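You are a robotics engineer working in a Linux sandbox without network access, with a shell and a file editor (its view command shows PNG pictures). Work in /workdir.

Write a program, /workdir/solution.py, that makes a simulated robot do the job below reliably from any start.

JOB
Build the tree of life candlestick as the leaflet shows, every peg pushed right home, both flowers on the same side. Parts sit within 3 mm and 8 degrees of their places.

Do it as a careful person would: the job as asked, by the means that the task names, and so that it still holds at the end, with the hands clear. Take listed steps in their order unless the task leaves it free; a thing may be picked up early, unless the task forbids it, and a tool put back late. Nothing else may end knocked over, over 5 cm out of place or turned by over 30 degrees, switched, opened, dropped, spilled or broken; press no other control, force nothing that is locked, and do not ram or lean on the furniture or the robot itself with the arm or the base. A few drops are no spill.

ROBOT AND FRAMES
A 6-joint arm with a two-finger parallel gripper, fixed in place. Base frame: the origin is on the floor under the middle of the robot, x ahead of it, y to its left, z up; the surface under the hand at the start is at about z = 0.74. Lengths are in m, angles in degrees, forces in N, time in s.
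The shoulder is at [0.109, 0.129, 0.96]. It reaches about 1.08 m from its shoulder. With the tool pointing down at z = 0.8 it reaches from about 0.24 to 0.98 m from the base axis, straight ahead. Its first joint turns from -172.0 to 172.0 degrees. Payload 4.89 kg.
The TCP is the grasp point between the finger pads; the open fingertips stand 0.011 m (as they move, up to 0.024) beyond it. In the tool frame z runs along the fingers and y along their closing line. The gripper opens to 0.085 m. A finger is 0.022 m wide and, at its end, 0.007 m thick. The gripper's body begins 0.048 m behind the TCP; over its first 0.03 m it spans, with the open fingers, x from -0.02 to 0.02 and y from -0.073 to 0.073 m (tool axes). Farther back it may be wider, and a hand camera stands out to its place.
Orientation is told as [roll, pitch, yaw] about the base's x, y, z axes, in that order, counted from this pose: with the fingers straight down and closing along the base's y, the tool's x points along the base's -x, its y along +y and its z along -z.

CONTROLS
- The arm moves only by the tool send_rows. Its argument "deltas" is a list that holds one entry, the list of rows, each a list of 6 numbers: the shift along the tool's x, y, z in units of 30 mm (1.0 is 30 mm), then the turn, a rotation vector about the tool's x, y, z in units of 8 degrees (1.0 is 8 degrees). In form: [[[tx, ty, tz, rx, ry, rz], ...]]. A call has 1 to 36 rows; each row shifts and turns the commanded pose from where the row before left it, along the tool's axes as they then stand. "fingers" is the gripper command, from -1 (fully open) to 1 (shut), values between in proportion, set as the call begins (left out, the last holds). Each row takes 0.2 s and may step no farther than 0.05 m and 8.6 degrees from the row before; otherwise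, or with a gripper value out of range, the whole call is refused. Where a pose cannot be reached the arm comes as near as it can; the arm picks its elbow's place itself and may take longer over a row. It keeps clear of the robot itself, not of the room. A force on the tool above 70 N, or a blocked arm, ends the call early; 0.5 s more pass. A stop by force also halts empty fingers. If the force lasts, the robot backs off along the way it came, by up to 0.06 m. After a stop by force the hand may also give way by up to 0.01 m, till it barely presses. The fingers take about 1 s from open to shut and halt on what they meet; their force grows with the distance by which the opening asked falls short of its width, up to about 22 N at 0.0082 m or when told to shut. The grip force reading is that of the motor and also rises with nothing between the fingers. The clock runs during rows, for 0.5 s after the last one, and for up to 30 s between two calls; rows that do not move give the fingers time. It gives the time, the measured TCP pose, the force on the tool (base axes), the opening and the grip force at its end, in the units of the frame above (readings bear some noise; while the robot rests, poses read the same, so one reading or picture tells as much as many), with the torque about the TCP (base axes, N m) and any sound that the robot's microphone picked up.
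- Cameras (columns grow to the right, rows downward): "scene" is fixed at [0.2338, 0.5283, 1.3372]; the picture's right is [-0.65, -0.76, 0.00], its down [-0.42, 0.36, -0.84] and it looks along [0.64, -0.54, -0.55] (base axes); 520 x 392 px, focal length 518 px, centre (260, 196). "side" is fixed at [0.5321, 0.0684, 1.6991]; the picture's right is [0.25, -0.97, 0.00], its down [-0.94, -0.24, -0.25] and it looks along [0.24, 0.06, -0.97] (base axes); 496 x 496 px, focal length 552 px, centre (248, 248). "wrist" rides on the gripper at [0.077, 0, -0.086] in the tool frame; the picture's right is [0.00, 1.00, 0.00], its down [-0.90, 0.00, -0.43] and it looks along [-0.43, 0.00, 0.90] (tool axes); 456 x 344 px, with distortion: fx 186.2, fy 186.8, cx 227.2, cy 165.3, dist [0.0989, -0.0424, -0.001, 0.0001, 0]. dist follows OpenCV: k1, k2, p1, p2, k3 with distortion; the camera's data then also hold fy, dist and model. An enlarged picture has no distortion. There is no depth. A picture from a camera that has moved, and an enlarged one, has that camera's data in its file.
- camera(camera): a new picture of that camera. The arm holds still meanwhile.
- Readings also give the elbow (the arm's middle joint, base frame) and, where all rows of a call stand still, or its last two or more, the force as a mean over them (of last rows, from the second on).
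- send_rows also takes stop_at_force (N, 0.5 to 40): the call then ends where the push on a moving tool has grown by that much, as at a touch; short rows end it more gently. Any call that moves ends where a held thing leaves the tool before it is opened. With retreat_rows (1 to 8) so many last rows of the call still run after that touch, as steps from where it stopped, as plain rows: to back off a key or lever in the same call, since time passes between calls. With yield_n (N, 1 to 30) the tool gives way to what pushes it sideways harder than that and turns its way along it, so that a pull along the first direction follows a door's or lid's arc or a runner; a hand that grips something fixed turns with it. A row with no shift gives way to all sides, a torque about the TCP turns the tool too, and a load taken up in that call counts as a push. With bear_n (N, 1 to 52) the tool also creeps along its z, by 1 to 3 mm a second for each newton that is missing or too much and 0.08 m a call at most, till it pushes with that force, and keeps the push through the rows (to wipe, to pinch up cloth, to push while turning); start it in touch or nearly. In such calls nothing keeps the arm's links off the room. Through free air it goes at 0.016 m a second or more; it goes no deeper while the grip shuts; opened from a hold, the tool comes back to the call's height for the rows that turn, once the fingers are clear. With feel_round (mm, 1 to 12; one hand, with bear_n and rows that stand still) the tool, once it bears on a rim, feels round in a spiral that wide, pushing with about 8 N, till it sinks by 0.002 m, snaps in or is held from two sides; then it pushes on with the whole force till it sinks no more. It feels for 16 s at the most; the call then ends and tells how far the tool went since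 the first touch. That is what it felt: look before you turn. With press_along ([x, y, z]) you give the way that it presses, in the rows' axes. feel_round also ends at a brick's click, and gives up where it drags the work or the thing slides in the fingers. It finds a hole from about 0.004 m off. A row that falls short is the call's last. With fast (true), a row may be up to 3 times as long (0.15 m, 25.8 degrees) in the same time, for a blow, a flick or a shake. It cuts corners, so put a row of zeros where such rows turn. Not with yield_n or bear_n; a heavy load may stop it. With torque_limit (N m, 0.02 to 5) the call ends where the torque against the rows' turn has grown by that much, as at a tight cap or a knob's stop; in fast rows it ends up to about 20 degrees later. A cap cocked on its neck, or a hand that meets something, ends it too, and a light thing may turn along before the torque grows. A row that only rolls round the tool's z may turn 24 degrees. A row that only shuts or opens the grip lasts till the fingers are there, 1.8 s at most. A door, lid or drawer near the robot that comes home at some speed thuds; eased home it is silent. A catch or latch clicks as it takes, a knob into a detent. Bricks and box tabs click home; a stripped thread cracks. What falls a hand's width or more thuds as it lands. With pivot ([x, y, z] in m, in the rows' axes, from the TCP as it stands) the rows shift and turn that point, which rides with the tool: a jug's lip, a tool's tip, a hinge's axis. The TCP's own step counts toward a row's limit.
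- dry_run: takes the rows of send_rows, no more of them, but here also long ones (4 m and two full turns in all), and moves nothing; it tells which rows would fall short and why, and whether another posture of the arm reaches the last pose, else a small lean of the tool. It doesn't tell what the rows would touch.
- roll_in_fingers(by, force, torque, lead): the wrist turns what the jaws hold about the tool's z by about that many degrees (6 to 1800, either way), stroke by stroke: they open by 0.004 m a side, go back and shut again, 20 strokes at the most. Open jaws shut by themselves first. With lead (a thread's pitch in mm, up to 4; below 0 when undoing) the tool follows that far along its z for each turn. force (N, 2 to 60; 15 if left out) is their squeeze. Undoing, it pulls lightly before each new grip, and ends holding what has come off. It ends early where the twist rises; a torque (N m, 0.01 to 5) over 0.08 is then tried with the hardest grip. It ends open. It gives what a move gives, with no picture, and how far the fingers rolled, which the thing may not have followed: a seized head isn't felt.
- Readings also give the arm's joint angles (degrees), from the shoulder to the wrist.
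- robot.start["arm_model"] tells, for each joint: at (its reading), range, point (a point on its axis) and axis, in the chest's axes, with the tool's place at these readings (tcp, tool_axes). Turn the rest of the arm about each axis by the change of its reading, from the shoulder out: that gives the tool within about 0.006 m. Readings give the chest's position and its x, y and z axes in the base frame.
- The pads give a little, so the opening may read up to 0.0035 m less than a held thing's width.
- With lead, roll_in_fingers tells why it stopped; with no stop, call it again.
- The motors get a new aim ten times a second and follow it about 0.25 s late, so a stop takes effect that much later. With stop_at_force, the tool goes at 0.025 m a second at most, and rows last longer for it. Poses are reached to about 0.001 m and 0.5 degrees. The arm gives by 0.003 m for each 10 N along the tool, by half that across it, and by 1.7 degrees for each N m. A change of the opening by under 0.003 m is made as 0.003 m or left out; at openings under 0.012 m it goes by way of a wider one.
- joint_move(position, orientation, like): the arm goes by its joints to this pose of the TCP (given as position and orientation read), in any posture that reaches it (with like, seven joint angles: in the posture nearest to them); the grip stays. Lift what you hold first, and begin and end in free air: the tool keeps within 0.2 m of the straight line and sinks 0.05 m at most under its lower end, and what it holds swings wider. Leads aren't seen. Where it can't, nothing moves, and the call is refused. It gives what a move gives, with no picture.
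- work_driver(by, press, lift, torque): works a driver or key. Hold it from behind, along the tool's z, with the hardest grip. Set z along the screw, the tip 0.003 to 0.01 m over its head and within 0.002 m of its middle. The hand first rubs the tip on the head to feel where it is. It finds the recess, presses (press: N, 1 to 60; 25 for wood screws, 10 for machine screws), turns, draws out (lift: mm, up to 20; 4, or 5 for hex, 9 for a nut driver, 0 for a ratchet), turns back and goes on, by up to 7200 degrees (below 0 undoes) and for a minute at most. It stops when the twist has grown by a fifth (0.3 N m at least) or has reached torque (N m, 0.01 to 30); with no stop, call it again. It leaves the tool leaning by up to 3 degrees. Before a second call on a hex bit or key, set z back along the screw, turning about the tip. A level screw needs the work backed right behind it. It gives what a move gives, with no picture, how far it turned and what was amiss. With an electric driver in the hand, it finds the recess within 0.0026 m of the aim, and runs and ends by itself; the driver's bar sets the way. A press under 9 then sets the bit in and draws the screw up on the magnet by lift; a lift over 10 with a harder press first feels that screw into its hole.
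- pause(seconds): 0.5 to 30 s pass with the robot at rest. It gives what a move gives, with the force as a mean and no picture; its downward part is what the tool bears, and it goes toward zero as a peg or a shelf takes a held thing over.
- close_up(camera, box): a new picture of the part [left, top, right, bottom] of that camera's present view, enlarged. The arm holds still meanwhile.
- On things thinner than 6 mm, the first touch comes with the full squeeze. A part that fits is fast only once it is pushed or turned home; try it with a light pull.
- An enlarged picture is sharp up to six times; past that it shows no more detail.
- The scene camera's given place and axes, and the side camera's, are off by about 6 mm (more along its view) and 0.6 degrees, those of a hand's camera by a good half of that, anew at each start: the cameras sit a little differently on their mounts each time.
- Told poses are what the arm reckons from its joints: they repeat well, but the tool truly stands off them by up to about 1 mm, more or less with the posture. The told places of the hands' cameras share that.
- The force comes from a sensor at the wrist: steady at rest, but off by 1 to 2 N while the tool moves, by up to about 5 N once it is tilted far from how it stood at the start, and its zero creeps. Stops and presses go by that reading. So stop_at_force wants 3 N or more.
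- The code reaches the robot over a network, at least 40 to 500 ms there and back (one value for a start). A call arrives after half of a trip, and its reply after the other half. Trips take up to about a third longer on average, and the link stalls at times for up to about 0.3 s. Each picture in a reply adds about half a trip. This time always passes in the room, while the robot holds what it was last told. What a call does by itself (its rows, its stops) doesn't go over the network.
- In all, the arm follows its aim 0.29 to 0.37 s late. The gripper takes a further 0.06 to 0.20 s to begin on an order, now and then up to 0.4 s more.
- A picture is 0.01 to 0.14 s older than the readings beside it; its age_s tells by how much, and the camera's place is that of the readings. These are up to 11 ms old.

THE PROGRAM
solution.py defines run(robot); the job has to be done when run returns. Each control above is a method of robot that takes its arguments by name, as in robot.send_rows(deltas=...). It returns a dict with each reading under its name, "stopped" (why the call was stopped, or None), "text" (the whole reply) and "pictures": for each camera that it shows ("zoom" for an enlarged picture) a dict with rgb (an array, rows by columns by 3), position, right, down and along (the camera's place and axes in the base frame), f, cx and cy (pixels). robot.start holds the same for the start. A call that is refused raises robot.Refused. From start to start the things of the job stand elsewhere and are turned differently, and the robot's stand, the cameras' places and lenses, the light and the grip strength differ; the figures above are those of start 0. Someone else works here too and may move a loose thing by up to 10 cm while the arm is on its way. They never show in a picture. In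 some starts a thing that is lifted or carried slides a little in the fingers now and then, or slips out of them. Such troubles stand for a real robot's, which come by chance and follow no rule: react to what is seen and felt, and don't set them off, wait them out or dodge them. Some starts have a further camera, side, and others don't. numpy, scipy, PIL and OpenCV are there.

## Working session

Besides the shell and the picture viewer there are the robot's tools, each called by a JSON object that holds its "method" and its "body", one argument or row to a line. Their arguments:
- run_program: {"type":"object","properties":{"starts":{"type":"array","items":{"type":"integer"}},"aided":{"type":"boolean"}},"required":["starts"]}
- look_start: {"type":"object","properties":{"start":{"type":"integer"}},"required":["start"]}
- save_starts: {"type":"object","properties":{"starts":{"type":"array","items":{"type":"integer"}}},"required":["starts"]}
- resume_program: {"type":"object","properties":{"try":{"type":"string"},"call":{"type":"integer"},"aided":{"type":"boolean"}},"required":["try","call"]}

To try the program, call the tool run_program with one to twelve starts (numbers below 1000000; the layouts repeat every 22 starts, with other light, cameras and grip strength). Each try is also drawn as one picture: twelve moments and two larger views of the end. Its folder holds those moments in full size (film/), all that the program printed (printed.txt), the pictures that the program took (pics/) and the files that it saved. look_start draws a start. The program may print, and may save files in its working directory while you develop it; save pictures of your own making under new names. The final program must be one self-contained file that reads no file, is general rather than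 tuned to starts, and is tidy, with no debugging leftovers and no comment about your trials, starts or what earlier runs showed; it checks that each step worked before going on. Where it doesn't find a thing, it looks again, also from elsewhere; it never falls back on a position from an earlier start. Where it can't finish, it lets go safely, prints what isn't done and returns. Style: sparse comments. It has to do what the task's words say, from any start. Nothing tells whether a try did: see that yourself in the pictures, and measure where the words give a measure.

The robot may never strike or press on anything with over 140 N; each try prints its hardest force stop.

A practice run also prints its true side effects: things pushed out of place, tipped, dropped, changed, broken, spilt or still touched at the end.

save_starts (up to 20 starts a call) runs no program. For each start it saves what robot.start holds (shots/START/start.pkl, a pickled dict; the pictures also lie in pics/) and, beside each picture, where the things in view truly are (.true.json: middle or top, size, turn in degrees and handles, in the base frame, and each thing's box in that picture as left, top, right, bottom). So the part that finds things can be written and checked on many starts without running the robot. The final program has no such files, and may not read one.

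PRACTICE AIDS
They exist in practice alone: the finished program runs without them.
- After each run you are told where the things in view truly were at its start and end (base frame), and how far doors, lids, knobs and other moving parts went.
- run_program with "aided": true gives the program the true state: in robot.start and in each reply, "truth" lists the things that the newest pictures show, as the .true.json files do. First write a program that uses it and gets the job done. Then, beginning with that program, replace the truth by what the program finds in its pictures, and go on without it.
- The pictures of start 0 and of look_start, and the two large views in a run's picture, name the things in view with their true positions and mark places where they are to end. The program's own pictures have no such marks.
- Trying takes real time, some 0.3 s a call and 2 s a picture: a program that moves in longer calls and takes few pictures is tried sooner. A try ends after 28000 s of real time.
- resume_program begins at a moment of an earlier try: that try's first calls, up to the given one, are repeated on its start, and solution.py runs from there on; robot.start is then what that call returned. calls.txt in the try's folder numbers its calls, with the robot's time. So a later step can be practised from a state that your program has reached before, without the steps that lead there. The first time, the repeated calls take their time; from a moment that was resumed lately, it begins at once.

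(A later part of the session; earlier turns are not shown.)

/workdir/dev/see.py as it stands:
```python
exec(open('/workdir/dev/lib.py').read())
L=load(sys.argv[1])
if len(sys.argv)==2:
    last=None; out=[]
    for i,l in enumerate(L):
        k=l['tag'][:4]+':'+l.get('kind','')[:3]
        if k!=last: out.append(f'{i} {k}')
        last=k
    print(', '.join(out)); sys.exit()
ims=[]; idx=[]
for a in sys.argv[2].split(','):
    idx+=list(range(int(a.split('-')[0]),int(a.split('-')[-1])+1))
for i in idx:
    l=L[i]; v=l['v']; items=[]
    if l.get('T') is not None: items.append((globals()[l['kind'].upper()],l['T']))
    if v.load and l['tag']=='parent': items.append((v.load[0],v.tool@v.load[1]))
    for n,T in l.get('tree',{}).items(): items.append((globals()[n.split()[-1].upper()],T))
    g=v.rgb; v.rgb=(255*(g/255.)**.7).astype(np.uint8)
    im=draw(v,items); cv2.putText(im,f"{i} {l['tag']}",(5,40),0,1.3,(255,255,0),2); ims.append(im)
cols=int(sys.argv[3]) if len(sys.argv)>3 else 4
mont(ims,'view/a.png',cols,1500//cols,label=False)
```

```bash
cd /workdir && cat src/c_shape.py src/d_fit.py
```

```text
# ---------------------------------------------------------------- the parts
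# A shape is a list of convex pieces, each the hull of balls (x, y, z, radius), written in mm.
# A part's origin is the middle of its underside; z runs up its peg, x along its wide side.

def ring(radius, z, x=0.0, n=32):
    a = np.arange(n) * 2 * np.pi / n
    return np.c_[x + radius * np.cos(a), radius * np.sin(a), z + 0 * a, 0 * a]


def lathe(profile, x=0.0):
    return np.vstack([ring(r, z, x) for r, z in profile])


def post(radius, low, high, edge):
    return lathe([(radius - edge, low), (radius - 0.3 * edge, low + 0.3 * edge), (radius, low + edge),
                  (radius, high - edge), (radius - 0.3 * edge, high - 0.3 * edge), (radius - edge, high)])


def brick(a, b, low, high, edge=0.0):
    corners = itertools.product((edge - a, a - edge), (edge - b, b - edge), (low + edge, high - edge))
    return np.array([(*c, edge) for c in corners])


def egg(centre, radii):
    rim = np.array([(np.cos(a) * np.cos(b), np.sin(a) * np.cos(b), np.sin(b))
                    for a in np.arange(12) * np.pi / 6 for b in np.arange(-2, 3) * np.pi / 4])
    rim = np.unique((rim * (np.array(radii) - min(radii))).round(3), axis=0)
    return np.c_[rim + centre, np.full(len(rim), min(radii))]


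def rod(*balls):
    return np.array(balls, float)


def bough_half(s):
    return [post(11.9, -8.6, 8.6, 5.6)[:, [0, 2, 1, 3]] + [s * 36, 0, 13.9, 0],
            rod((s * 12, 0, 11.9, 6.9), (s * 36, 0, 12.3, 6.9)), rod((s * 36, 0, 12.3, 6.9), (s * 54.6, 0, 15.6, 7)),
            rod((s * 54.6, 0, 15.6, 7), (s * 66.7, 0, 22.9, 6.7)),
            lathe([(6.1, 19.3), (10.8, 25.8), (10.95, 42.3), (10.6, 43.15), (9.8, 43.5)], s * 65.85)]


class Kind:
    """What is known of a sort of part.

    bulk: boxes round it, as (x, half length, half width, low, high, rounding)
    tint: the two ends of its colours and their scatter
    fold: how often it looks the same in a turn about z, 0 if it is round
    rests: how it can lie, as turns about x and y
    grips: (x, z, closing line, width, cost)
    """

    def __init__(self, name, pieces, bulk, tint, fold, rests, grips=()):
        self.name, self.tint, self.fold, self.grips = name, tint, fold, grips
        self.pieces = [p * MM for p in pieces]
        self.bulk = np.array(bulk, float) * MM
        self.rests = [turn(EX, a) @ turn(EY, b) for a, b in rests]
        self.middle = EZ * self.bulk[:, 4].max() / 2
        self.corners = np.vstack([brick(a, b, low, high)[:, :3] + x * EX for x, a, b, low, high, _ in self.bulk])
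        self.radius = np.linalg.norm(self.corners - self.middle, axis=1).max()
        self.pale = tint[2] < 0.05
        self.turns = np.array([upright(0, 0, 0, yaw) for yaw in np.arange(0, 360, 360 / (fold or 24))])
        dice, inner = np.random.default_rng(0), []
        for piece in self.pieces:
            centre = piece[:, :3].mean(0)
            size = (np.ptp(piece[:, :3], axis=0) + 2 * piece[0, 3]).prod() ** 0.5
            a, b = piece[dice.integers(len(piece), size=(2, int(size * 3e4) + 1))]
            points = a[:, :3] + dice.beta(0.4, 0.4, (len(a), 1)) * (b - a)[:, :3]
            points += a[:, 3:] * unit(dice.normal(size=points.shape))
            inner.append(points + 1.2 * MM * unit(centre - points))
        self.inner = dice.permutation(np.vstack(inner))[:120]

    def boxes(self, T):
        return [Box(T @ pose(at=(x, 0, (low + high) / 2)), (a, b, (high - low) / 2), rounding)
                for x, a, b, low, high, rounding in self.bulk]

    def balls(self, T):
        out = []
        for x, a, b, low, high, _ in self.bulk:
            r = min(a, b, (high - low) / 2)
            spans = [np.linspace(u + r, v - r, int((v - u - 2 * r) / r + 1.9))
                     for u, v in ((x - a, x + a), (-b, b), (low, high))]
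            out += [(*apply(T, c), r) for c in itertools.product(*spans)]
        return np.array(out)

    def lowest(self, T):
        points = np.vstack(self.pieces)
        return (apply(T, points[:, :3])[:, 2] - points[:, 3]).min()

    def lying(self, rot, x, y, level):
        """The pose in which it rests on a level with its middle over x, y."""
        at = [x, y, 0] - rot @ self.middle
        return pose(rot, (at[0], at[1], level - self.lowest(pose(rot))))


HOOP = ring(32.1, 0, n=24)[:, [0, 2, 1, 3]] + [0, 0, 52.65, 6.05]
FOOT = Kind('foot', [lathe([(53, 0), (54, 1), (54, 6.8), (52.5, 8.3), (29, 21)]), lathe([(29, 21), (20.6, 30)])],
            [(0, 54, 54, 0, 14, 54), (0, 42, 42, 0, 21, 42), (0, 29, 29, 0, 30, 29)],
            ((-0.4, 0.48), (-1.0, 1.0), 0.19), 0, [(0, 0)])
TRUNK = Kind('trunk', [brick(10, 6.8, 0, 20, 1.4), brick(14.9, 9.95, 16.8, 76.5, 4), brick(5.85, 5.85, 70, 122.7, 1.6)],
             [(0, 10, 7, 0, 16, 0), (0, 15, 10, 16, 76, 0), (0, 6, 6, 76, 123, 0)],
             ((0.47, -0.28), (0.7, -0.65), 0.1), 2, [(0, 0), (90, 0), (0, 90)],
             [(0, 67, EY, 20, 0), (0, 67, EX, 30, 0.5), (0, 100, EY, 12, 4), (0, 100, EX, 12, 4)])
BOUGH = Kind('bough', [brick(15.8, 10.9, 0, 25.6, 3)] + bough_half(1) + bough_half(-1),
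             [(0, 16, 11, 0, 25, 0), (0, 62, 8.5, 2, 25, 0), (66, 11, 11, 14, 44, 11), (-66, 11, 11, 14, 44, 11)],
             ((-0.42, -0.42), (-0.9, -1.0), 0.2), 2, [(0, 0), (90, 0), (145, 0), (180, 0)],
             [(0, 14, EY, 22, 0), (36, 14, EY, 16, 6), (66, 36, EY, 22, 12), (66, 36, EX, 22, 12)])
WREATH = Kind('wreath', [brick(11.9, 10.9, 0, 25, 2.5), post(8.7, 79.2, 94.15, 1.45)]
              + [HOOP[[k - 1, k]] for k in range(24)],
              [(0, 12, 11, 0, 25, 0), (0, 38, 6, 35, 70, 0), (0, 30, 6, 20, 85, 0), (0, 8.5, 8.5, 79, 95, 8.5)],
              ((0.24, -0.85), (0.4, -2.4), 0.17), 2, [(0, 0), (90, 0)],
              [(0, 52.65, EX, 76, 0), (0, 87, EX, 17, 5), (0, 12, EY, 22, 6), (0, 10, EX, 24, 6)])
FLOWER = Kind('flower', [post(3.75, 0, 20, 1.3), rod((0, 0, 23.3, 4.3))]
              + [egg(c[:3], (4.9, 4.9, 5.4)) for c in ring(8.1, 21.85, n=6)],
              [(0, 4, 4, 0, 16, 4), (0, 13, 13, 16, 28, 13)],
              ((0.64, 0.26), (1.2, 0.55), 0.13), 6, [(0, 0), (180, 0), (64, 0), (0, 64), (90, 0), (0, 90)],
              [(0, 22, EY, 26, 0), (0, 22, EX, 26, 0), (0, 6, EY, 7.5, 6)])
SOCKET = Kind('socket', [post(5.05, 0, 12, 0.9),
                         lathe([(8.7, 9.2), (12.4, 13.6), (12.8, 14.5), (12.8, 24.4), (12.1, 26), (10.4, 26.8)])],
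              [(0, 5, 5, 0, 10, 5), (0, 13, 13, 10, 27, 13)],
              ((0.9, -0.1), (2.2, -0.12), 0.17), 0, [(0, 0), (180, 0), (0, 90), (0, 55)],
              [(0, 19.5, EY, 26, 0)])
CANDLE = Kind('candle', [lathe([(6, 0), (6.45, 0.5), (6.45, 55), (1.9, 60.9)])], [(0, 6.5, 6.5, 0, 62, 6.5)],
              ((0.01, -0.1), (0.11, -0.27), 0.017), 0, [(0, 0), (0, 90)],
              [(0, 36, EY, 13, 0), (0, 47, EY, 13, 1)])
BIRD = Kind('bird', [post(4.1, 0, 10, 0.6), post(6.95, 8.4, 14.4, 1.2), egg((-0.1, 0, 19.25), (13.1, 7.25, 9.55)),
                     rod((-9.9, 0, 30.3, 5.9)), rod((-7.9, 0, 21.25, 5.45), (-9.9, 0, 28.3, 4.45)),
                     rod((6.5, 0, 19.4, 4.25), (18.4, 0, 29.75, 2.6))],
            [(0, 4, 4, 0, 8, 4), (0, 14, 8, 8, 28, 4), (2, 19, 6, 22, 36, 0)],
            ((-0.02, 0.04), (0.03, -0.05), 0.045), 1, [(0, 0), (85, 0), (-85, 0), (0, -63)],
            [(0, 20, EY, 16, 0), (2.5, 28, EX, 39, 5)])


# ---------------------------------------------------------------- colours

WOOD = np.float32([0.13, -0.23])


class Colours:
    """A picture's tints (log red and log blue over green, counted from white), and its small light patches."""
    white = np.zeros(2, np.float32)

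    def __init__(self, rgb, scale):
        self.smooth = cv2.GaussianBlur(rgb.astype(np.float32), (0, 0), 0.8)
        blue = np.log(self.smooth[..., 2] + 6)
        around = cv2.morphologyEx(blue, cv2.MORPH_OPEN, np.ones((int(0.035 * scale) | 1,) * 2))
        self.light = np.clip((blue - around - 0.06) / 0.15, 0, 1)
        self.tint = tints(self.smooth) - self.white
        off = self.tint[::3, ::3].reshape(-1, 2) - WOOD
        off = off[np.linalg.norm(off, axis=1) < 0.05]
        if len(off) > 500:
            across = unit(WOOD[::-1] * np.float32([1, -1]))
            self.tint -= np.median(off @ across) * across
        self.known = {}

    def like(self, tint):
        """From 0 to 1, how near each pixel is to a range of tints."""
        if tint not in self.known:
            start, way = np.float32(tint[0]), np.float32(tint[1]) - np.float32(tint[0])
            off = self.tint - start
            off -= np.clip(off @ way / (way @ way), 0, 1)[..., None] * way
            self.known[tint] = np.clip(2 - np.hypot(off[..., 0], off[..., 1]) / tint[2], 0, 1)
        return self.known[tint]


def tints(rgb):
    logs = np.log(rgb + 6)
    return logs[..., [0, 2]] - logs[..., 1:2]


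def colours(view):
    if view.colours is None:
        view.colours = Colours(view.rgb, view.f[0] / (view.eye[2] - TABLE))
    return view.colours


# ---------------------------------------------------------------- fitting shapes to pictures

CIRCLE = ring(1.004, 0, n=24)[:, :2]
SWELL = 0.25 * MM  # by about this much, light and blur may make all of an outline seem wider or narrower


def hulls(pieces, T, view):
    """Each piece's outline in a view, as pixels and as points in the part's frame."""
    eye = apply(inv(T), view.eye)
    out = []
    for piece in pieces:
        points = piece[:, :3]
        if piece[0, 3] > 0:
            ray = unit(points - eye)
            u = unit(ray @ [[0, -0.8, 0.5], [0.8, 0, -0.33], [-0.5, 0.33, 0]])
            axes = np.stack([u, np.cross(ray, u)], 1) * piece[:, 3, None, None]
            points = (points[:, None] + CIRCLE @ axes).reshape(-1, 3)
        pixels = view.project(apply(T, points))
        corners = cv2.convexHull(pixels.astype(np.float32), returnPoints=False)[:, 0]
        out.append((pixels[corners], points[corners]))
    return out


def paint(outlines, size):
    mask = np.zeros(size[::-1], np.uint8)
    for pixels, _ in outlines:
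        cv2.fillConvexPoly(mask, (np.clip(pixels, -4e3, 4e3) * 16).round().astype(np.int32), 1, shift=4)
    return mask


def sample(image, pixels):
    flat = np.asarray(pixels, np.float32).reshape(-1, 2)
    rows = np.vstack([flat, np.zeros((1024 - len(flat) % 1024, 2), np.float32)]).reshape(-1, 1024, 2)
    out = cv2.remap(image, rows, None, cv2.INTER_LINEAR, borderMode=cv2.BORDER_REPLICATE)
    return out.reshape(-1, *image.shape[2:])[:len(flat)].reshape(pixels.shape[:-1] + image.shape[2:])


def hand_boxes(view):
    """The hand as boxes, for what it hides from its camera."""
    tip, half = fingertip(view.width), view.width / 2
    blocks = np.array([[(-0.012, half - 0.0005, tip - 0.04), (0.012, half + 0.013, tip + 0.001)],
                       [(-0.016, half, tip - 0.06), (0.016, half + 0.034, tip - 0.035)],
                       [(-0.021, half * 0.6, -0.09), (0.021, 0.075, tip - 0.048)],
                       [(-0.02, -0.001, -0.12), (0.022, 0.04, -0.048)]])
    return [Box(view.tool @ pose(at=(low + high) / 2 * [1, s, 1]), (high - low) / 2) for low, high in blocks for s in (1, -1)]


def hidden(points, view, boxes):
    return np.any([box.hides(points, view.eye) for box in hand_boxes(view) + boxes], axis=0)


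def silhouette(pieces, T, view, boxes, count=200):
    """Evenly spaced points of a part's visible outer outline, and their outward normals in the picture."""
    outlines = hulls(pieces, T, view)
    mask = paint(outlines, view.size)
    spacing = max(1.5, np.sqrt(cv2.countNonZero(mask)) * 6 / count)
    points, normals = [], []
    for pixels, corners in outlines:
        sides = np.roll(pixels, -1, 0) - pixels
        run = np.r_[0, np.cumsum(np.linalg.norm(sides, axis=1))]
        at = np.arange(spacing / 2, run[-1], max(spacing, run[-1] / 600))
        k = np.searchsorted(run, at) - 1
        share = ((at - run[k]) / (run[k + 1] - run[k]))[:, None]
        points.append(corners[k] * (1 - share) + np.roll(corners, -1, 0)[k] * share)
        normals.append(unit(sides[k, ::-1] * [1, -1]))
    points, normals = apply(T, np.vstack(points)), np.vstack(normals)
    pixels = view.project(points)
    good = view.inside(pixels, 4)
    good &= (sample(mask, pixels + 1.7 * normals) == 0) & (sample(mask, pixels + 3.5 * normals) == 0)
    points, normals = points[good], normals[good]
    good = ~hidden(points, view, boxes)
    return points[good], normals[good]


def edges(view, kind, pixels, normals, reach):
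    """For each outline point, how far along its normal the part's edge lies, and how plain that edge is."""
    step = max(0.7, reach / 12)
    half = int(np.ceil(reach / step)) + 3
    t = np.arange(-half, half + 1) * step
    at = pixels[:, None] + t[:, None] * normals[:, None]
    like, rgb = sample(colours(view).like(kind.tint), at), sample(colours(view).smooth, at)

    def window(values, first):
        return (values[:, first:first + 2 * half - 5] + values[:, first + 1:first + 2 * half - 4]) / 2

    jump = window(np.log(rgb + 6), 1) - window(np.log(rgb + 6), 4)
    contrast = np.linalg.norm(jump - 0.6 * jump.mean(2, keepdims=True), axis=2)
    if kind.pale:
        plain = (0.4 + 0.6 * window(like, 0)) * (1.3 - 0.5 * window(like, 5)) * np.tanh(contrast / 0.09)
    else:
        plain = window(like, 0) * (1 - window(like, 5) + 0.6 * np.tanh(contrast / 0.25))
    best, rows = np.argmax(plain - 0.2 * (t[3:-3] / reach) ** 2, 1), np.arange(len(pixels))
    across = rgb[rows[:, None], best[:, None] + np.arange(7)]
    span = across[:, 0] - across[:, -1]
    share = np.einsum('nkc,nc->nk', across - across[:, -1:], span) / ((span ** 2).sum(1)[:, None] + 1e-6)
    return t[best + 3] + (np.clip(share, 0, 1).sum(1) - 3.5) * step, plain[rows, best]


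def spread(shift, tilt, frame=np.eye(3)):
    """Stiffness of a belief, from its spreads along (mm) and about (degrees) a frame's axes."""
    out = np.zeros((6, 6))
    out[:3, :3] = frame @ np.diag(1 / (np.ones(3) * shift * MM) ** 2) @ frame.T
    out[3:, 3:] = frame @ np.diag(1 / np.radians(np.ones(3) * tilt) ** 2) @ frame.T
    return out


def fit(kind, start, views, stiffness, boxes=(), reaches=(3, 2, 1.3, 1, 0.8), belief=None):
    """Moves a part onto its outlines, past the boxes; gives its pose and the share of outline that is met."""
    T, belief = start.copy(), start if belief is None else belief
    met, blocking = 0.0, []
    stiffness = block_diag(stiffness, SWELL ** -2)
    for view in views:
        way = view.eye + np.linspace(0, 1, 30)[:, None] * (apply(T, kind.middle) - view.eye)
        blocking.append([box for box in boxes if box.distance(way).min() < kind.radius + 0.015]
                        + ([] if view.load is None or view.load[0] is kind and view.holds(start)
                           else view.load[0].boxes(view.tool @ view.load[1])))
    for reach in reaches:
        centre = apply(T, kind.middle)
        slopes, misses, weights, hits = [], [], [], []
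        for view, near in zip(views, blocking):
            points, normals = silhouette(kind.pieces, T, view, near)
            if len(points) < 8:
                continue
            pixels = view.project(points)
            slope = np.stack([((view.project(points + 1e-4 * e) - pixels) * normals).sum(1) for e in np.eye(3)], 1) / 1e-4
            scale = np.median(np.linalg.norm(slope, axis=1))
            offsets, plain = edges(view, kind, pixels, normals, max(reach * MM * scale, 1.5))
            noise = np.hypot(0.22 * MM, 0.35 / scale)
            slopes.append(np.c_[slope, np.cross(points - centre, slope), np.full(len(slope), scale)] / scale / noise)
            misses.append(offsets / scale / noise)
            weights.append(np.clip((plain - 0.2) / 0.4, 0, 1) * min(1, 30 / len(points)))
            hits.append((plain > 0.3) & (np.abs(offsets) < 0.6 * MM * scale + 0.5))
        if not slopes:
            return T, 0.0
        slopes, misses, weights = np.vstack(slopes), np.concatenate(misses), np.concatenate(weights)
        met = np.concatenate(hits).mean()
        drift = np.r_[centre - apply(belief, kind.middle), rotvec(T[:3, :3] @ belief[:3, :3].T), 0]
        move = np.zeros(7)
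        for soft in (2.5, 1.5, 1.2):
            w = weights / (1 + ((misses - slopes @ move) / (soft * reach)) ** 2) ** 2
            move = np.linalg.solve(slopes.T @ (slopes * w[:, None]) + stiffness, slopes.T @ (w * misses) - stiffness @ drift)
        T = pose(turn(move[3:6]), centre + move[:3]) @ pose(at=-centre) @ T
    return T, met


def edge_field(view):
    """At each pixel, the doubled direction of the edge there; its length is near 1 on a plain edge's ridge."""
    logs = np.log(cv2.GaussianBlur(view.rgb.astype(np.float32), (0, 0), 1.1) + 15)
    gx, gy = cv2.Sobel(logs, -1, 1, 0), cv2.Sobel(logs, -1, 0, 1)
    field = np.dstack([(gx * gx - gy * gy).sum(2), (2 * gx * gy).sum(2)])
    return field / (cv2.dilate(np.linalg.norm(field, axis=2), np.ones((5, 5))) + 0.03)[..., None]


def slide_between(kind, held, before, now, boxes):
    """How a held part has moved between the pads from one view to the next, by the edges on it; None if it has not."""
    T, field = before.tool @ held, edge_field(before)
    on_part = cv2.dilate(paint(hulls(kind.pieces, T, before), before.size), np.ones((3, 3)))
    pixels = np.argwhere((np.linalg.norm(field, axis=2) > 0.6) & (on_part > 0))[:, ::-1]
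    inner = apply(T, kind.inner)
    nearest = np.linalg.norm(pixels[:, None] - before.project(inner), axis=2).argmin(1)
    points = before.eye + before.rays(pixels) * np.linalg.norm(inner - before.eye, axis=1)[nearest, None]
    local = apply(inv(before.tool), points)
    edge = sample(field, pixels)
    good = (np.abs(local[:, 1]) < now.width / 2 - MM) & (edge[:, 0] < 0.3) & now.inside(now.project(apply(now.tool, local)), 3)
    good &= ~hidden(points, before, boxes) & ~hidden(apply(now.tool, local), now, boxes)
    some = np.random.default_rng(0).permutation(np.flatnonzero(good))[:200]
    if len(some) < 20:
        return None
    local, edge, field = local[some], edge[some], edge_field(now)
    pads = EZ * (fingertip(now.width) - 0.01)
    sight = unit(pads - MOUNT[:3, 3])

    def motion(across, along, degrees):
        return pose(turn(EY, degrees), pads + MM * (across * np.cross(EY, sight) + along * sight)) @ pose(at=-pads)

    def agreement(move, steps):
        at = now.project(apply(now.tool @ motion(*move), local))
        slopes = np.array([now.project(apply(now.tool @ motion(*(move + e)), local)) - at for e in np.eye(3)], np.float32)
        seen = np.concatenate([np.einsum('mnc,nc->m', sample(field, at + np.tensordot(chunk, slopes, 1)), edge)
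                               for chunk in np.array_split(steps.astype(np.float32), len(steps) // 2000 + 1)])
        return seen / len(edge) - 0.003 * (((move + steps) / [2.5, 2.5, 4]) ** 2).sum(1)

    move = np.zeros(3)
    still = agreement(move, move[None])[0]
    for reach, counts in (((7, 6, 12), (57, 13, 25)), ((0.4, 1.5, 1.5), (9, 13, 13))):
        steps = lattice(*[np.linspace(-r, r, n) for r, n in zip(reach, counts)]).reshape(-1, 3)
        scores = agreement(move, steps)
        move = move + steps[scores.argmax()]
    print(f'[{len(some)} {still:.2f} {scores.max():.2f}]', move.round(1), end=' ')  #DEV
    return motion(*move) if scores.max() > 1.1 * still + 0.05 else None


def fit_in_hand(kind, held, before, now, boxes):
    """A held part's pose in the tool frame: as it is to be remembered, and as it seems in this view."""
    boxes = [Box(box.T, box.half + 1.5 * MM, box.rounding) for box in boxes]
    tight = spread((0.2, 0.6, 0.2), (1, 0.4, 1), now.tool[:3, :3])
    T, met = fit(kind, now.tool @ held, [now], tight, boxes, (1.5, 1, 0.8))
    slide = slide_between(kind, held, before, now, boxes)
    print(f'met {met:.2f}', end=' ')  #DEV
    if slide is None and met > 0.7:
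        return held, inv(now.tool) @ T
    first, last = (-view.tool[2, :3] * [1, 0, 1] for view in (before, now))
    down, pads = unit(first + last), EZ * (fingertip(now.width) - 0.01)
    loose = spread((0.9 + 1.5 * np.linalg.norm(first - last), 0.6, 2.5), (1, 5, 1), now.tool[:3, :3] @ np.c_[np.cross(EY, down), EY, down])
    starts = [pose(turn(EY, degrees), pads + by * down) @ pose(at=-pads) for by in (0, 0.003, 0.006) for degrees in (0, -7, 7)]
    found, better = max((fit(kind, now.tool @ start @ held, [now], loose, boxes, (2.5, 2, 1.3, 1, 0.8, 0.6), now.tool @ starts[3] @ held)
                         for start in ([] if slide is None else [slide]) + starts), key=lambda result: result[1])
    print(f'loose {better:.2f}', end=' ')  #DEV
    if better > met + (0.18 if slide is None else -0.04):
        print('SLID', end=' ')  #DEV
        return (inv(now.tool) @ found,) * 2
    return held, inv(now.tool) @ T


# ---------------------------------------------------------------- the foot's dots

DOTS = ring(44.4, 13.35, n=12)[:, :3] * MM


def white_dots(view):
    """The pixels of the light dots that lie within blue."""
    shade = colours(view)
    blue = cv2.morphologyEx((shade.like(FOOT.tint) > 0.5).astype(np.uint8), cv2.MORPH_CLOSE, np.ones((3, 3)))
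    count, labels, stats, _ = cv2.connectedComponentsWithStats(1 - blue)
    found = []
    for k in range(1, count):
        if 8 < stats[k, 4] < 1500:
            spot = cv2.dilate((labels == k).astype(np.uint8), np.ones((5, 5))) > 0
            red = shade.smooth[..., 0][spot]
            low, high = np.percentile(red, [10, 80])
            if high > 2 * low + 10:
                weight = np.clip((red - low) / (high - low), 0, 1)
                found.append(np.argwhere(spot)[:, ::-1].T @ weight / weight.sum())
    return np.array(found).reshape(-1, 2)


def match_dots(view, foot, within):
    """Pixels of the dots that are seen near their places, with the numbers of those dots."""
    pixels = white_dots(view)
    if not len(pixels):
        return pixels, np.zeros(0, int)
    places = apply(foot, DOTS)
    apart = np.linalg.norm(view.on_level(pixels, places[0, 2])[:, None] - places, axis=2)
    numbers = apart.argmin(1)
    facing = unit(apply(foot, DOTS * [1, 1, 0])[numbers] - foot[:3, 3]) * 0.48 + 0.88 * EZ
    good = (apart.min(1) < within) & ((unit(view.eye - places[numbers]) * facing).sum(1) > 0.35)
    return pixels[good], numbers[good]


def foot_in(view, near, boxes):
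    """The pose of the bare foot: its outline gives the place, dots and hole the yaw."""
    T, met = fit(FOOT, near, [view], spread((30, 30, 4), 0.02), boxes, (15, 10, 6, 3, 1.5, 1))
    around = view.on_level(white_dots(view), T[2, 3] + DOTS[0, 2]) - T[:3, 3]
    around = around[np.abs(np.hypot(around[:, 0], around[:, 1]) - DOTS[0, 0]) < 2.5 * MM]
    if met < 0.6 or len(around) < 6:
        return None
    phase = np.degrees(np.angle(np.exp(12j * np.arctan2(around[:, 1], around[:, 0])).sum())) / 12
    grid = np.array(list(itertools.product(np.linspace(-12, 12, 25), np.linspace(-12, 12, 25), [30]))) * MM
    hole = (np.abs(grid[:, 0]) < 0.0104) & (np.abs(grid[:, 1]) < 0.0074)
    options = [upright(*T[:3, 3], phase + 30 * k) for k in range(6)]
    blue = colours(view).smooth[..., 2]
    return min(options, key=lambda F: np.corrcoef(sample(blue, view.project(apply(F, grid))), hole)[0, 1])


def mount_from_dots(sights, foot):
    """The camera's true seat on the hand and the foot's pose, from (view, pixels, numbers)."""
    def unpack(x):
        return pose(turn(x[3:6] * 0.01), x[:3] * MM), upright(*(foot[:3, 3] + x[6:9] * MM), yaw_of(foot) + x[9])

    def misses(x):
        error, F = unpack(x)
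        out = []
        for view, pixels, numbers in sights:
            view.camera = view.told @ error
            out.append((view.project(apply(F, DOTS[numbers])) - pixels).ravel() / view.f[0] * 0.25 / MM)
        return np.r_[np.concatenate(out) / 0.4, x[:3] / 5, x[3:6], x[8]]

    result = least_squares(misses, np.zeros(10), loss='soft_l1')
    return (*unpack(result.x), np.sqrt(np.mean(misses(result.x)[:-7] ** 2)) * 0.4)
```

```bash
cd /workdir && cat src/e_find.py src/f_plan.py src/g_steps.py
```

```text
# ---------------------------------------------------------------- finding things

AREA = np.array([(0.25, -0.5), (1.2, 0.6)])
PAPER = ((0.0, 0.0), (0.04, -0.07), 0.035)
BARE = ((0.1, -0.17), (0.17, -0.32), 0.04)
WING = ((-0.2, 0.25), (-1.0, 1.0), 0.12)
ODD_COLOURS = [((-0.5, -0.05), (-1.6, 0.1), 0.15), ((0.25, 0.5), (0.5, 1.0), 0.13)]
HOLES = np.array([(-72, -26, 0), (-72, 26, 0), (-22, -26, 0), (-22, 26, 0), (26, 0, 0)]) * MM
CANDLE_HOLES = np.array([(72, -26, 0), (72, 26, 0)]) * MM
DRILLED_TOP, PEGGED_TOP = TABLE + 0.018, TABLE + 0.022
LEVELS = (TABLE, TABLE + 0.009, DRILLED_TOP, PEGGED_TOP)


def level_grid(step, z):
    return lattice(np.arange(*AREA[:, 0], step), np.arange(*AREA[:, 1], step), [z])[:, :, 0]


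def read_off(views, points, layer):
    """A layer of each view at the points, and where the views see them past the hand."""
    values, seen = [], []
    for view in views:
        if view.clear is None:
            corners = np.array(list(itertools.product((-1, 1), repeat=3)))
            shapes = [np.c_[apply(box.T, corners * box.half), np.zeros(8)] for box in hand_boxes(view)]
            outlines = hulls(shapes, np.eye(4), view)
            if view.load is not None:
                outlines += hulls(view.load[0].pieces, view.tool @ view.load[1], view)
            covered = paint(outlines, view.size) | (view.rgb.max(2) == 0)
            view.clear = 1 - cv2.dilate(covered, np.ones((5, 5)))
        pixels = view.project(points)
        values.append(sample(layer(view), pixels))
        seen.append(view.inside(pixels, 1) & (sample(view.clear, pixels) > 0))
    return np.array(values), np.array(seen)


def likeness(views, points, tint, pale=False):
    """The mean and the least likeness to a tint at the points, over the views that see them."""
    like, seen = read_off(views, points, lambda view: colours(view).like(tint) * (colours(view).light if pale else 1))
    count = seen.sum(0)
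    return (like * seen).sum(0) / np.maximum(count, 1), np.where(seen, like, 1).min(0) * (count >= min(2, len(views)))


def balance_white(views):
    """Takes the light's colour from the table's wood."""
    points = lattice(np.arange(0.55, 0.85, 0.004), np.arange(-0.12, 0.22, 0.004), [TABLE])
    rgb, seen = read_off(views, points, lambda view: cv2.blur(view.rgb, (3, 3)).astype(np.float32))
    found = tints(rgb[seen])
    wood = np.median(found, 0)
    for radius in (0.12, 0.08, 0.05, 0.05):
        wood = np.median(found[np.linalg.norm(found - wood, axis=1) < radius], 0)
    Colours.white = wood - WOOD


def find_leaflet(views):
    """The frame at the middle of the leaflet's lower edge, y pointing behind it; None if there is no such edge."""
    step = 0.004
    grid = level_grid(step, TABLE)
    paper, wood = (likeness(views, grid, tint)[0].astype(np.float32) for tint in (PAPER, BARE))
    middle, best = np.array([*grid.mean((0, 1))[:2], TABLE]), (0.45, None)
    local = lattice(*[np.arange(-0.6, 0.6, step)] * 2, [0])[:, :, 0]
    for yaw in np.arange(-180, 0, 1.5):
        points = apply(upright(*middle, yaw), local)
        cells = (points[..., 1::-1] - AREA[0, ::-1]) / step
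        white, bare = sample(paper, cells), sample(wood, cells)
        edge = np.roll(cv2.blur(white, (3, 105)), -2, 1) * np.roll(cv2.blur(bare, (3, 105)), 2, 1)
        ends = np.roll(cv2.blur(white, (3, 3)), -2, 1)
        score = edge - 0.15 * (np.roll(ends, 56, 0) + np.roll(ends, -56, 0))
        k = np.unravel_index(score.argmax(), score.shape)
        if score[k] > best[0]:
            best = score[k], upright(*points[k], yaw)
    return best[1]


def leaflet_boxes(T):
    """The leaflet, the back of the table, and the neighbours' things on both sides."""
    slope = T @ pose(turn(EX, 59))
    return [Box(slope @ pose(at=(0, 0.155, -0.03)), (0.218, 0.158, 0.033)),
            Box(slope @ pose(at=(0, 0.17, -0.09)), (0.9, 0.17, 0.03)),
            Box(T @ pose(at=(0, 0.5, 0.3)), (1.2, 0.25, 0.5)),
            Box(T @ pose(at=(0.75, -0.2, 0)), (0.27, 0.4, 0.13))]


def find_drilled_block(views):
    """The drilled block's pose from its holes, x pointing to the candles."""
    step = 0.0012
    grid = level_grid(step, DRILLED_TOP)
    bright, seen = read_off(views, grid, lambda view: colours(view).smooth[..., 0])
    around = np.array([cv2.morphologyEx(b, cv2.MORPH_CLOSE, np.ones((13, 13))) for b in bright])
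    dark = (np.clip(1 - bright / (around + 1), 0, 0.5) * seen).sum(0) / np.maximum(seen.sum(0), 1)
    wooden = cv2.blur(likeness(views, grid, ((0.05, -0.08), (0.17, -0.3), 0.05))[0], (17, 17))
    _, _, stats, centres = cv2.connectedComponentsWithStats(((dark > 0.24) & (wooden > 0.55)).astype(np.uint8))
    round_ = (stats[:, 4] > 18) & (stats[:, 2:4].max(1) < 14) & (stats[:, 4] > 0.5 * stats[:, 2:4].max(1) ** 2)
    spots = (AREA[0] + step * centres[round_, ::-1]) @ [1, 1j]
    holes, best = HOLES[:, :2] @ [1, 1j], (3.6, None)
    for (a, b), (p, q) in itertools.product(itertools.permutations(spots[:60], 2), itertools.combinations(holes, 2)):
        if abs(abs(b - a) - abs(q - p)) < 0.003:
            apart = np.abs((a + (holes - p) * (b - a) / (q - p))[:, None] - spots)
            hit = apart.min(1) < 0.004
            if hit.sum() >= 3:
                own, found = holes[hit], spots[apart.argmin(1)[hit]]
                yaw = np.angle(np.vdot(own - own.mean(), found - found.mean()))
                at = found.mean() - own.mean() * np.exp(1j * yaw)
                T = upright(at.real, at.imag, DRILLED_TOP, np.degrees(yaw))
                candles = apply(T, CANDLE_HOLES)[:, None] + np.linspace(0.01, 0.04, 6)[:, None] * EZ
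                score = hit.sum() + 1.5 * likeness(views, candles, CANDLE.tint)[0].mean()
                if score > best[0]:
                    best = score, T
    return best[1]


def find_clutter(views, leaflet):
    """Boxes round the dish and the packet, told by their colours."""
    step = 0.004
    grid = level_grid(step, TABLE + 0.012)
    odd = np.max([likeness(views, grid, tint)[0] for tint in ODD_COLOURS], 0) > 0.45
    odd &= apply(inv(leaflet), grid)[..., 1] < 0
    count, labels = cv2.connectedComponents(cv2.dilate(odd.astype(np.uint8), np.ones((3, 3))))
    boxes = []
    for k in range(1, count):
        if (odd & (labels == k)).sum() > 25:
            (x, y), size, yaw = cv2.minAreaRect(grid[labels == k][:, :2].astype(np.float32))
            boxes.append(Box(upright(x, y, TABLE + 0.01, yaw), (size[0] / 2, size[1] / 2, 0.01)))
    return boxes


def candidates(kind, views, leaflet):
    """Places on the table where the views agree on the part's colour, the likeliest first."""
    step = 0.004
    heights = [h for h in (0.006, 0.013, 0.02, 0.028, 0.037, 0.048, 0.062) if h < 2 * kind.middle[2] + 0.012]
    grid = level_grid(step, TABLE)
    mass = 0
    for height in heights:
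        mean, least = likeness(views, grid + height * EZ, kind.tint, kind.pale)
        mass += (least + 0.5 * mean ** 3).astype(np.float32)
    local = apply(inv(leaflet), grid)
    mass *= local[..., 1] < np.where(np.abs(local[..., 0]) < 0.22, -0.003, 0.06)
    size = np.clip(kind.radius / 3, 0.005, 0.025) / step
    score = cv2.GaussianBlur(mass, (0, 0), size) - kind.pale * cv2.GaussianBlur(mass, (0, 0), 3 * size)
    peaks = (score >= cv2.dilate(score, np.ones((int(3 * size) | 1,) * 2))) & (score > 0.12)
    score = np.minimum(score, 2) / (1 + (np.hypot(local[..., 0], local[..., 1] + 0.18) / 0.42) ** 4)
    if kind is BIRD:
        wings = np.max([likeness(views, grid + height * EZ, WING)[0] for height in (0.008, 0.014, 0.02)], 0)
        score *= 0.15 + np.clip(cv2.dilate(wings, np.ones((5, 5))) / 0.25, 0, 1) * (cv2.blur(wings, (9, 9)) < 0.2)
    return grid[peaks][np.argsort(-score[peaks])]


class Blob:
    """The space round a place, filled with how much all views show a part's colour there."""

    def __init__(self, kind, near, views):
        self.kind, self.near, self.step = kind, near, max(kind.radius / 30, 0.0012)
        reach = 2 * int(0.4 * kind.radius / self.step)
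        n, top = int(kind.radius / self.step) + reach + 1, 0.024 + 2 * max(kind.middle[2], 0.013)
        self.origin = np.array([near[0] - n * self.step, near[1] - n * self.step, TABLE])
        space = self.origin + self.step * lattice(*[np.arange(2 * n + 1)] * 2, np.arange(int(top / self.step) + 2))
        self.volume = np.mean(likeness(views, space, kind.tint, kind.pale), 0)
        self.shifts = lattice(*[np.arange(-reach, reach + 1, 2)] * 2, [0]).reshape(-1, 3)

    def placings(self, rest, count):
        """The few best places and yaws for one way of lying, as (score, pose)."""
        kind, options = self.kind, []
        strides = np.array(self.volume.strides) // self.volume.itemsize
        for yaw in np.arange(0, 360 if abs(rest[2, 2]) < 0.99 else 360 / kind.fold if kind.fold else 1, 12):
            T = kind.lying(turn(EZ, yaw) @ rest, *self.near[:2], TABLE)
            for lift in np.outer(np.array(LEVELS) - TABLE, EZ):
                cells = ((apply(T, kind.inner) + lift - self.origin) / self.step).round().astype(int)
                scores = self.volume.ravel().take(cells @ strides + (self.shifts @ strides)[:, None], mode='clip').mean(1)
                options.append((scores.max() - 0.02 * lift.any(), shifted(T, self.step * self.shifts[scores.argmax()] + lift)))
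        chosen = []
        for score, T in sorted(options, key=lambda o: -o[0]):
            if len(chosen) < count and all(gap(T, other)[1] > 50 or gap(T, other)[0] > 0.008 for _, other in chosen):
                chosen.append((score, T))
        return chosen

    def resting(self):
        """The likeliest poses in which the part lies freely."""
        found = sorted((o for rest in self.kind.rests for o in self.placings(rest, 3)), key=lambda o: -o[0])
        return [T for score, T in found[:9] if score > max(0.3, found[0][0] - 0.17)]

    def leaning(self, T):
        """A pose shifted and tilted at will till the part fills the colour best."""
        dice = np.random.default_rng(0)
        for size in np.geomspace(1, 0.12, 14):
            moves = dice.normal(size=(200, 6)) * size * (np.arange(200) > 0)[:, None]
            turns, shifts = Rotation.from_rotvec(0.22 * moves[:, :3]).as_matrix(), 0.1 * self.kind.radius * moves[:, 3:]
            centre = apply(T, self.kind.middle)
            points = (apply(T, self.kind.inner) - centre) @ turns.transpose(0, 2, 1) + (centre + shifts)[:, None]
            k = map_coordinates(self.volume, ((points - self.origin) / self.step).T, order=1).mean(0).argmax()
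            T = pose(turns[k], centre + shifts[k]) @ pose(at=-centre) @ T
        return T

    def odd(self):
        """Poses for a part that leans on something or has come to rest in an unusual way."""
        yield from map(self.leaning, self.resting())
        if self.kind.radius < 0.035:
            for polar in range(20, 180, 20):
                for around in np.arange(0, 360, 34 / np.sin(np.radians(polar))) if self.kind is BIRD else [0]:
                    yield from (T for score, T in self.placings(turn(EY, polar) @ turn(EZ, around), 1) if score > 0.3)


def settled(kind, T):
    """The pose set straight, if the part stands on a known level; else None."""
    level = min(LEVELS, key=lambda z: abs(z - kind.lowest(T)))
    up = EZ * np.sign(T[2, 2])
    if angle(T[:3, 2], up) > 7 or abs(level - kind.lowest(T)) > 0.003:
        return None
    return kind.lying(swing(T[:3, 2], up) @ T[:3, :3], *apply(T, kind.middle)[:2], level)


STANDING, LYING = spread((8, 8, 0.8), (0.3, 0.3, 15)), spread((8, 8, 3), (10, 10, 15))


def locate(kind, near, views, boxes, starts=(), thorough=False):
    """The pose near a place that fits the views best, and how well."""
    def judged(T):
        T, met = fit(kind, T, views, LYING, boxes, (4, 3, 2, 1.3, 1, 0.8))
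        straight = settled(kind, T)
        if straight is not None:
            straight, other = fit(kind, straight, views, STANDING, boxes, (1.5, 1, 0.8))
            if other > met - 0.06:
                T, met = straight, other + 0.02
        met *= min(1, 0.5 + likeness(views, apply(T, kind.inner), kind.tint, kind.pale)[0].mean() / 1.3)
        under = apply(T, kind.middle) * [1, 1, 0] + (TABLE + 0.005) * EZ
        sunken = kind.lowest(T) < (under[2] if any(box.distance(under) < -0.003 for box in boxes) else TABLE - 0.004)
        return T, met + 0.05 * (T[2, 2] > 0.99) - 0.2 * sunken

    blob, best = Blob(kind, near, views), (None, 0.0)
    for options, enough in ((list(starts) + blob.resting(), 1.02), (blob.odd() if thorough else [], 0.82)):
        for T in options if best[1] < enough else []:
            best = max(best, judged(T), key=lambda result: result[1])
            if best[1] > 1.02:
                break
    return best


def near_any(point, places, within):
    return any(np.linalg.norm((point - place)[:2]) < within for place in places)


def find(kind, count, views, leaflet, boxes, expected=(), taken=(), doubted=()):
    """The poses of up to so many parts of a kind: looked for first where expected, and not at the taken points."""
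    found, searched = [], 0
    options = [(apply(T, kind.middle), [T]) for T in expected]
    for near, starts in options + [(near, []) for near in candidates(kind, views, leaflet)[:count + 6]]:
        known = list(taken) + [apply(T, kind.middle) for _, T in found]
        if sum(met > 0.8 for met, _ in found) >= count or near_any(near, known, 0.012):
            continue
        searched += not starts
        T, met = locate(kind, near, views, boxes, starts, not starts and searched <= count)
        least = 0.85 if near_any(near, doubted, 0.025) else 0.68 if kind.pale and not starts else 0.5
        if met > least and all(np.linalg.norm(place - apply(T, kind.middle)) > 0.012 for place in known):
            found.append((met + 0.2 * len(starts), T))
    return [T for _, T in sorted(found, key=lambda f: -f[0])[:count]]


# ---------------------------------------------------------------- choosing grasps and views

# Where on the pads a part is taken: mm from the tip, mm off their middle, and the cost of that.
PADS = [(10, 0, 0), (6, 0, 0.6), (16, 0, 0.4), (4, 0, 1.6), (6, 5, 1.0), (6, -5, 1.0), (4, 7, 2.5), (4, -7, 2.5)]
APPROACH, LIFT = 0.07, 0.06


class Grasp:
    """A way to hold a part: the tool's pose in the part's frame, and the width between the pads."""

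    def __init__(self, tool, width, cost):
        self.tool, self.width, self.cost = tool, width, cost

    def opening(self, spare):
        return min(self.width + spare, 0.085)


def grasps(kind, best_lean, leans):
    """The grasps of a kind; they cost least where the camera sees the peg best."""
    found = []
    for (x, z, line, width, cost), lean, (depth, off, extra) in itertools.product(kind.grips, leans, PADS):
        for y in (line, -line) if x or kind.fold == 1 else (line,):
            rot = np.c_[np.cross(EZ, y), y, -EZ] @ turn(EY, -lean)
            at = np.array([x, 0, z]) * MM - rot @ [off * MM, 0, fingertip(width * MM) - depth * MM]
            found.append(Grasp(pose(rot, at), width * MM, cost + extra + min(abs(lean - best_lean) / 15, 4)))
    return found


def strain(tools):
    """The cost of tool poses that lean far or come near the joints' limits."""
    slack = joints_for(tools)[1]
    tilt = np.degrees(np.arccos(np.clip(-tools[:, 2, 2], -1, 1)))
    return np.where((slack > 2) & (tilt < 100), (tilt / 55) ** 2 + np.clip(22 - slack, 0, None) / 7, np.inf)


def moved(tools, by):
    out = tools.copy()
    out[:, :3, 3] += by
    return out


def best_pose(tools, width, opening, rise, boxes):
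    """Of tool poses at which to take or leave a part, the one with the most room: its cost and number."""
    ways = [moved(tools, -back * tools[:, :3, 2]) for back in (0, 0.02, 0.045, APPROACH)] + [moved(tools, rise)]
    cost = np.max([strain(way) for way in (ways[0], ways[3], ways[4])], 0)
    usable = np.isfinite(cost)
    if not usable.any():
        return np.inf, 0
    room = np.minimum(clearance(np.concatenate([way[usable] for way in ways]), hand_balls(opening), boxes, 0.03)
                      .reshape(len(ways), -1).min(0), clearance(tools[usable], hand_balls(width), boxes, 0.03))
    cost[usable] += np.where(room > 0.7 * MM, 9 * MM / (np.abs(room) + MM), np.inf)
    return cost.min(), cost.argmin()


def suits(kind, grasp, opening):
    """Whether the hand passes the part itself, and then touches it with the pads alone."""
    shut, boxes = hand_balls(grasp.width), kind.boxes(inv(grasp.tool))
    balls = [shut + np.where(shut[:, 3:] > 0.004, 0.002, -0.0022) * [0, 0, 0, 1]]
    balls += [hand_balls(opening) - [0, 0, back, 0] for back in (0, 0.012, 0.025, 0.04)]
    balls = np.vstack(balls)
    return min((box.distance(balls[:, :3]) - balls[:, 3]).min() for box in boxes) > 0.001


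def plan_grasp(kind, T, goals, rise, best_lean, boxes, leans=range(-170, 181, 10)):
    """The best way to take a part to one of the goals: (cost, grasp, the part's pose for it, opening), or None."""
    if not kind.fold and abs(T[2, 2]) < 0.95:
        T = T @ upright(0, 0, 0, np.degrees(np.arctan2(T[2, 1], T[2, 0])))
    takes, options = T @ kind.turns, []
    for grasp in grasps(kind, best_lean, leans):
        options.append((grasp.cost + strain(takes @ grasp.tool).min() + strain(goals @ grasp.tool).min(), grasp))
    best = np.inf,
    for bound, grasp in sorted(options, key=lambda o: o[0]):
        if bound + 0.6 >= best[0]:
            break
        leave = None
        for spare, extra in ((0.018, 0), (0.009, 1)):
            opening = grasp.opening(spare)
            take, number = best_pose(takes @ grasp.tool, grasp.width, opening, LIFT * EZ, boxes)
            if grasp.cost + take + extra < best[0] and suits(kind, grasp, opening):
                if leave is None:
                    leave = best_pose(goals @ grasp.tool, grasp.width, grasp.opening(0.008), rise, boxes)[0]
                if grasp.cost + take + extra + leave < best[0]:
                    best = grasp.cost + take + extra + leave, grasp, takes[number], opening
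    return best if len(best) > 1 else None


def viewpoints(targets, distance, leans, start, balls, boxes, count):
    """Free tool poses from which the camera sees the targets (points, and boxes that may hide them) from different sides."""
    points = np.vstack([points for points, _ in targets])
    middle = (points.min(0) + points.max(0)) / 2
    options = np.array([looking_at(middle, yaw, lean, distance * far)
                        for yaw in range(-160, 161, 20) for lean in leans for far in (1, 1.35)])
    options = options[(joints_for(options)[1] > 6) & (clearance(options, balls, boxes) > 0.025)]
    eyes = options[:, :3, 3] + options[:, :3, :3] @ MOUNT[:3, 3]
    cost = np.linalg.norm(eyes - middle, axis=1) / distance
    for points, blockers in targets:
        covered = np.zeros(len(eyes) * len(points), bool)
        for box in blockers:
            covered |= box.hides(np.tile(points, (len(eyes), 1)), np.repeat(eyes, len(points), 0))
        cost += 4 / len(targets) ** 0.5 * covered.reshape(len(eyes), len(points)).mean(1)
    chosen = []
    while len(chosen) < count and np.isfinite(cost).any():
        k = np.argmin(cost + [gap(start, T)[0] + gap(start, T)[1] / 250 for T in options])
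        start = options[k]
        chosen.append(start)
        apart = np.array([angle(eye - middle, eyes[k] - middle) for eye in eyes])
        cost += np.where(apart < 10, np.inf, np.clip(38 - apart, 0, None) / 6)
    return chosen


# ---------------------------------------------------------------- the leaflet's steps

class Step:
    """A part and its seat in its parent: how deep it goes in, how hard it is pushed, how the hand best leans."""

    def __init__(self, name, kind, parent, at, depth, push, lean):
        self.name, self.kind, self.parent = name, kind, parent
        self.depth, self.push, self.lean = depth * MM, push, lean
        self.seat = pose(np.c_[EX, EZ, -EY] if kind is FLOWER else np.eye(3), np.array(at) * MM)


STEPS = [Step('trunk', TRUNK, 'foot', (0, 0, 12.5), 17, 4, 15),
         Step('bough', BOUGH, 'trunk', (0, 0, 76.8), 46, 4, 0),
         Step('left flower', FLOWER, 'bough', (-36, 7, 13.9), 15.6, 0, 40),
         Step('right flower', FLOWER, 'bough', (36, 7, 13.9), 15.6, 0, 40),
         Step('wreath', WREATH, 'trunk', (0, 0, 102.7), 20, 4, 10),
         Step('left socket', SOCKET, 'bough', (-65.85, 0, 33.3), 10.2, 1.2, 25),
         Step('right socket', SOCKET, 'bough', (65.85, 0, 33.3), 10.2, 1.2, 25),
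         Step('left candle', CANDLE, 'left socket', (0, 0, 16.3), 10.5, 1.2, 20),
         Step('right candle', CANDLE, 'right socket', (0, 0, 16.3), 10.5, 1.2, 20),
         Step('bird', BIRD, 'wreath', (0, 0, 85.8), 8.3, 3, 20)]


def foot_yaw(foot, views):
    """The foot's pose with its yaw set to its dots, by the least turn."""
    around = np.vstack([view.on_level(match_dots(view, foot, 0.013)[0], foot[2, 3] + DOTS[0, 2]) for view in views])
    around = apply(inv(foot), around)
    around = around[np.abs(np.hypot(around[:, 0], around[:, 1]) - DOTS[0, 0]) < 2.5 * MM]
    if len(around) < 6:
        return foot
    return foot @ upright(0, 0, 0, np.degrees(np.angle(np.exp(12j * np.arctan2(around[:, 1], around[:, 0])).sum())) / 12)


def misfit(step, parent, T):
    """How far (m) and how askew (degrees) a part is from its seat."""
    seat = parent @ step.seat
    askew = angle(T[:3, 2], seat[:3, 2])
    if step.kind.fold in (1, 2):
        askew = min(gap(T @ twist, seat)[1] for twist in step.kind.turns)
    return np.linalg.norm(apply(T, step.kind.middle) - apply(seat, step.kind.middle)), askew
```

```bash
cd /workdir && python3 dev/see.py 027_start52 | tail -60; ls runs/027_start52 runs/027_start52/film; cat dev/e8.py dev/e7.py
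```

```text
0 pan:, 4 dots:, 10 loca:tru, 12 appr:tru, 15 grip:tru, 16 pan:, 20 loca:tru, 22 appr:tru, 25 grip:tru, 26 trac:tru, 27 pare:foo, 30 trac:tru, 35 tree:, 37 loca:bou, 39 appr:bou, 42 grip:bou, 43 pan:, 47 tree:, 49 loca:bou, 51 appr:bou, 54 grip:bou, 55 trac:bou, 56 loca:bou, 58 pan:, 62 tree:, 64 pan:, 68 tree:
runs/027_start52:
calls.txt
film
film.png
log.pkl
out.txt
pics
printed.txt
solution.py

runs/027_start52/film:
00_0s.png
01_21s.png
02_47s.png
03_81s.png
04_109s.png
05_140s.png
06_176s.png
07_206s.png
08_260s.png
09_342s.png
10_411s.png
11_496s.png
# lets go of parts on the way, to exercise the recovery
_follow=Arm.follow; _take=Job.take; _st={'rows':None,'dice':None,'n':0}
def follow(self, poses, rest=0, **o):
    poses=list(poses)
    if self.load is not None and _st['rows'] is not None and len(poses)>3:
        if len(poses)>_st['rows']:
            k=_st['rows']; _st['rows']=None; _follow(self,poses[:k]); print('   DROP',self.load[0].name,show(self.at@self.load[1]))
            name,self.load=self.load[0].name,None; self.fingers(self.opening+.012); raise Trouble(f'the {name} is DROPPED')
        _st['rows']-=len(poses)
    return _follow(self,poses,rest,**o)
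def take(self,part,*a):
    if _st['dice'] is None: _st['dice']=np.random.default_rng(int(self.tree['foot'].T[0,3]*1e6))
    d=_st['dice']; _st['rows']=None
    if d.random()<.42 and _st['n']<4: _st['rows']=int(d.integers(4,34)); _st['n']+=1
    return _take(self,part,*a)
Arm.follow=follow; Job.take=take
import traceback, io, contextlib
PATIENCE=4
def run(robot):
    out=io.StringIO(); j=Job(robot)
    with contextlib.redirect_stdout(out):
        try:
            j.build(); j.withdraw()
            print('LEFT',[s.name for s in j.left_to_do()])
        except Exception: print(traceback.format_exc()[-700:])
    dump(); t=out.getvalue(); open('out.txt','w').write(t)
    L=t.strip().split('\n'); print(' | '.join([l[15:] for l in L if l.startswith('Looking')]+[L[-1][:150]]),'JAM',t.count('JAM'),'SLID',t.count('SLID'))
```

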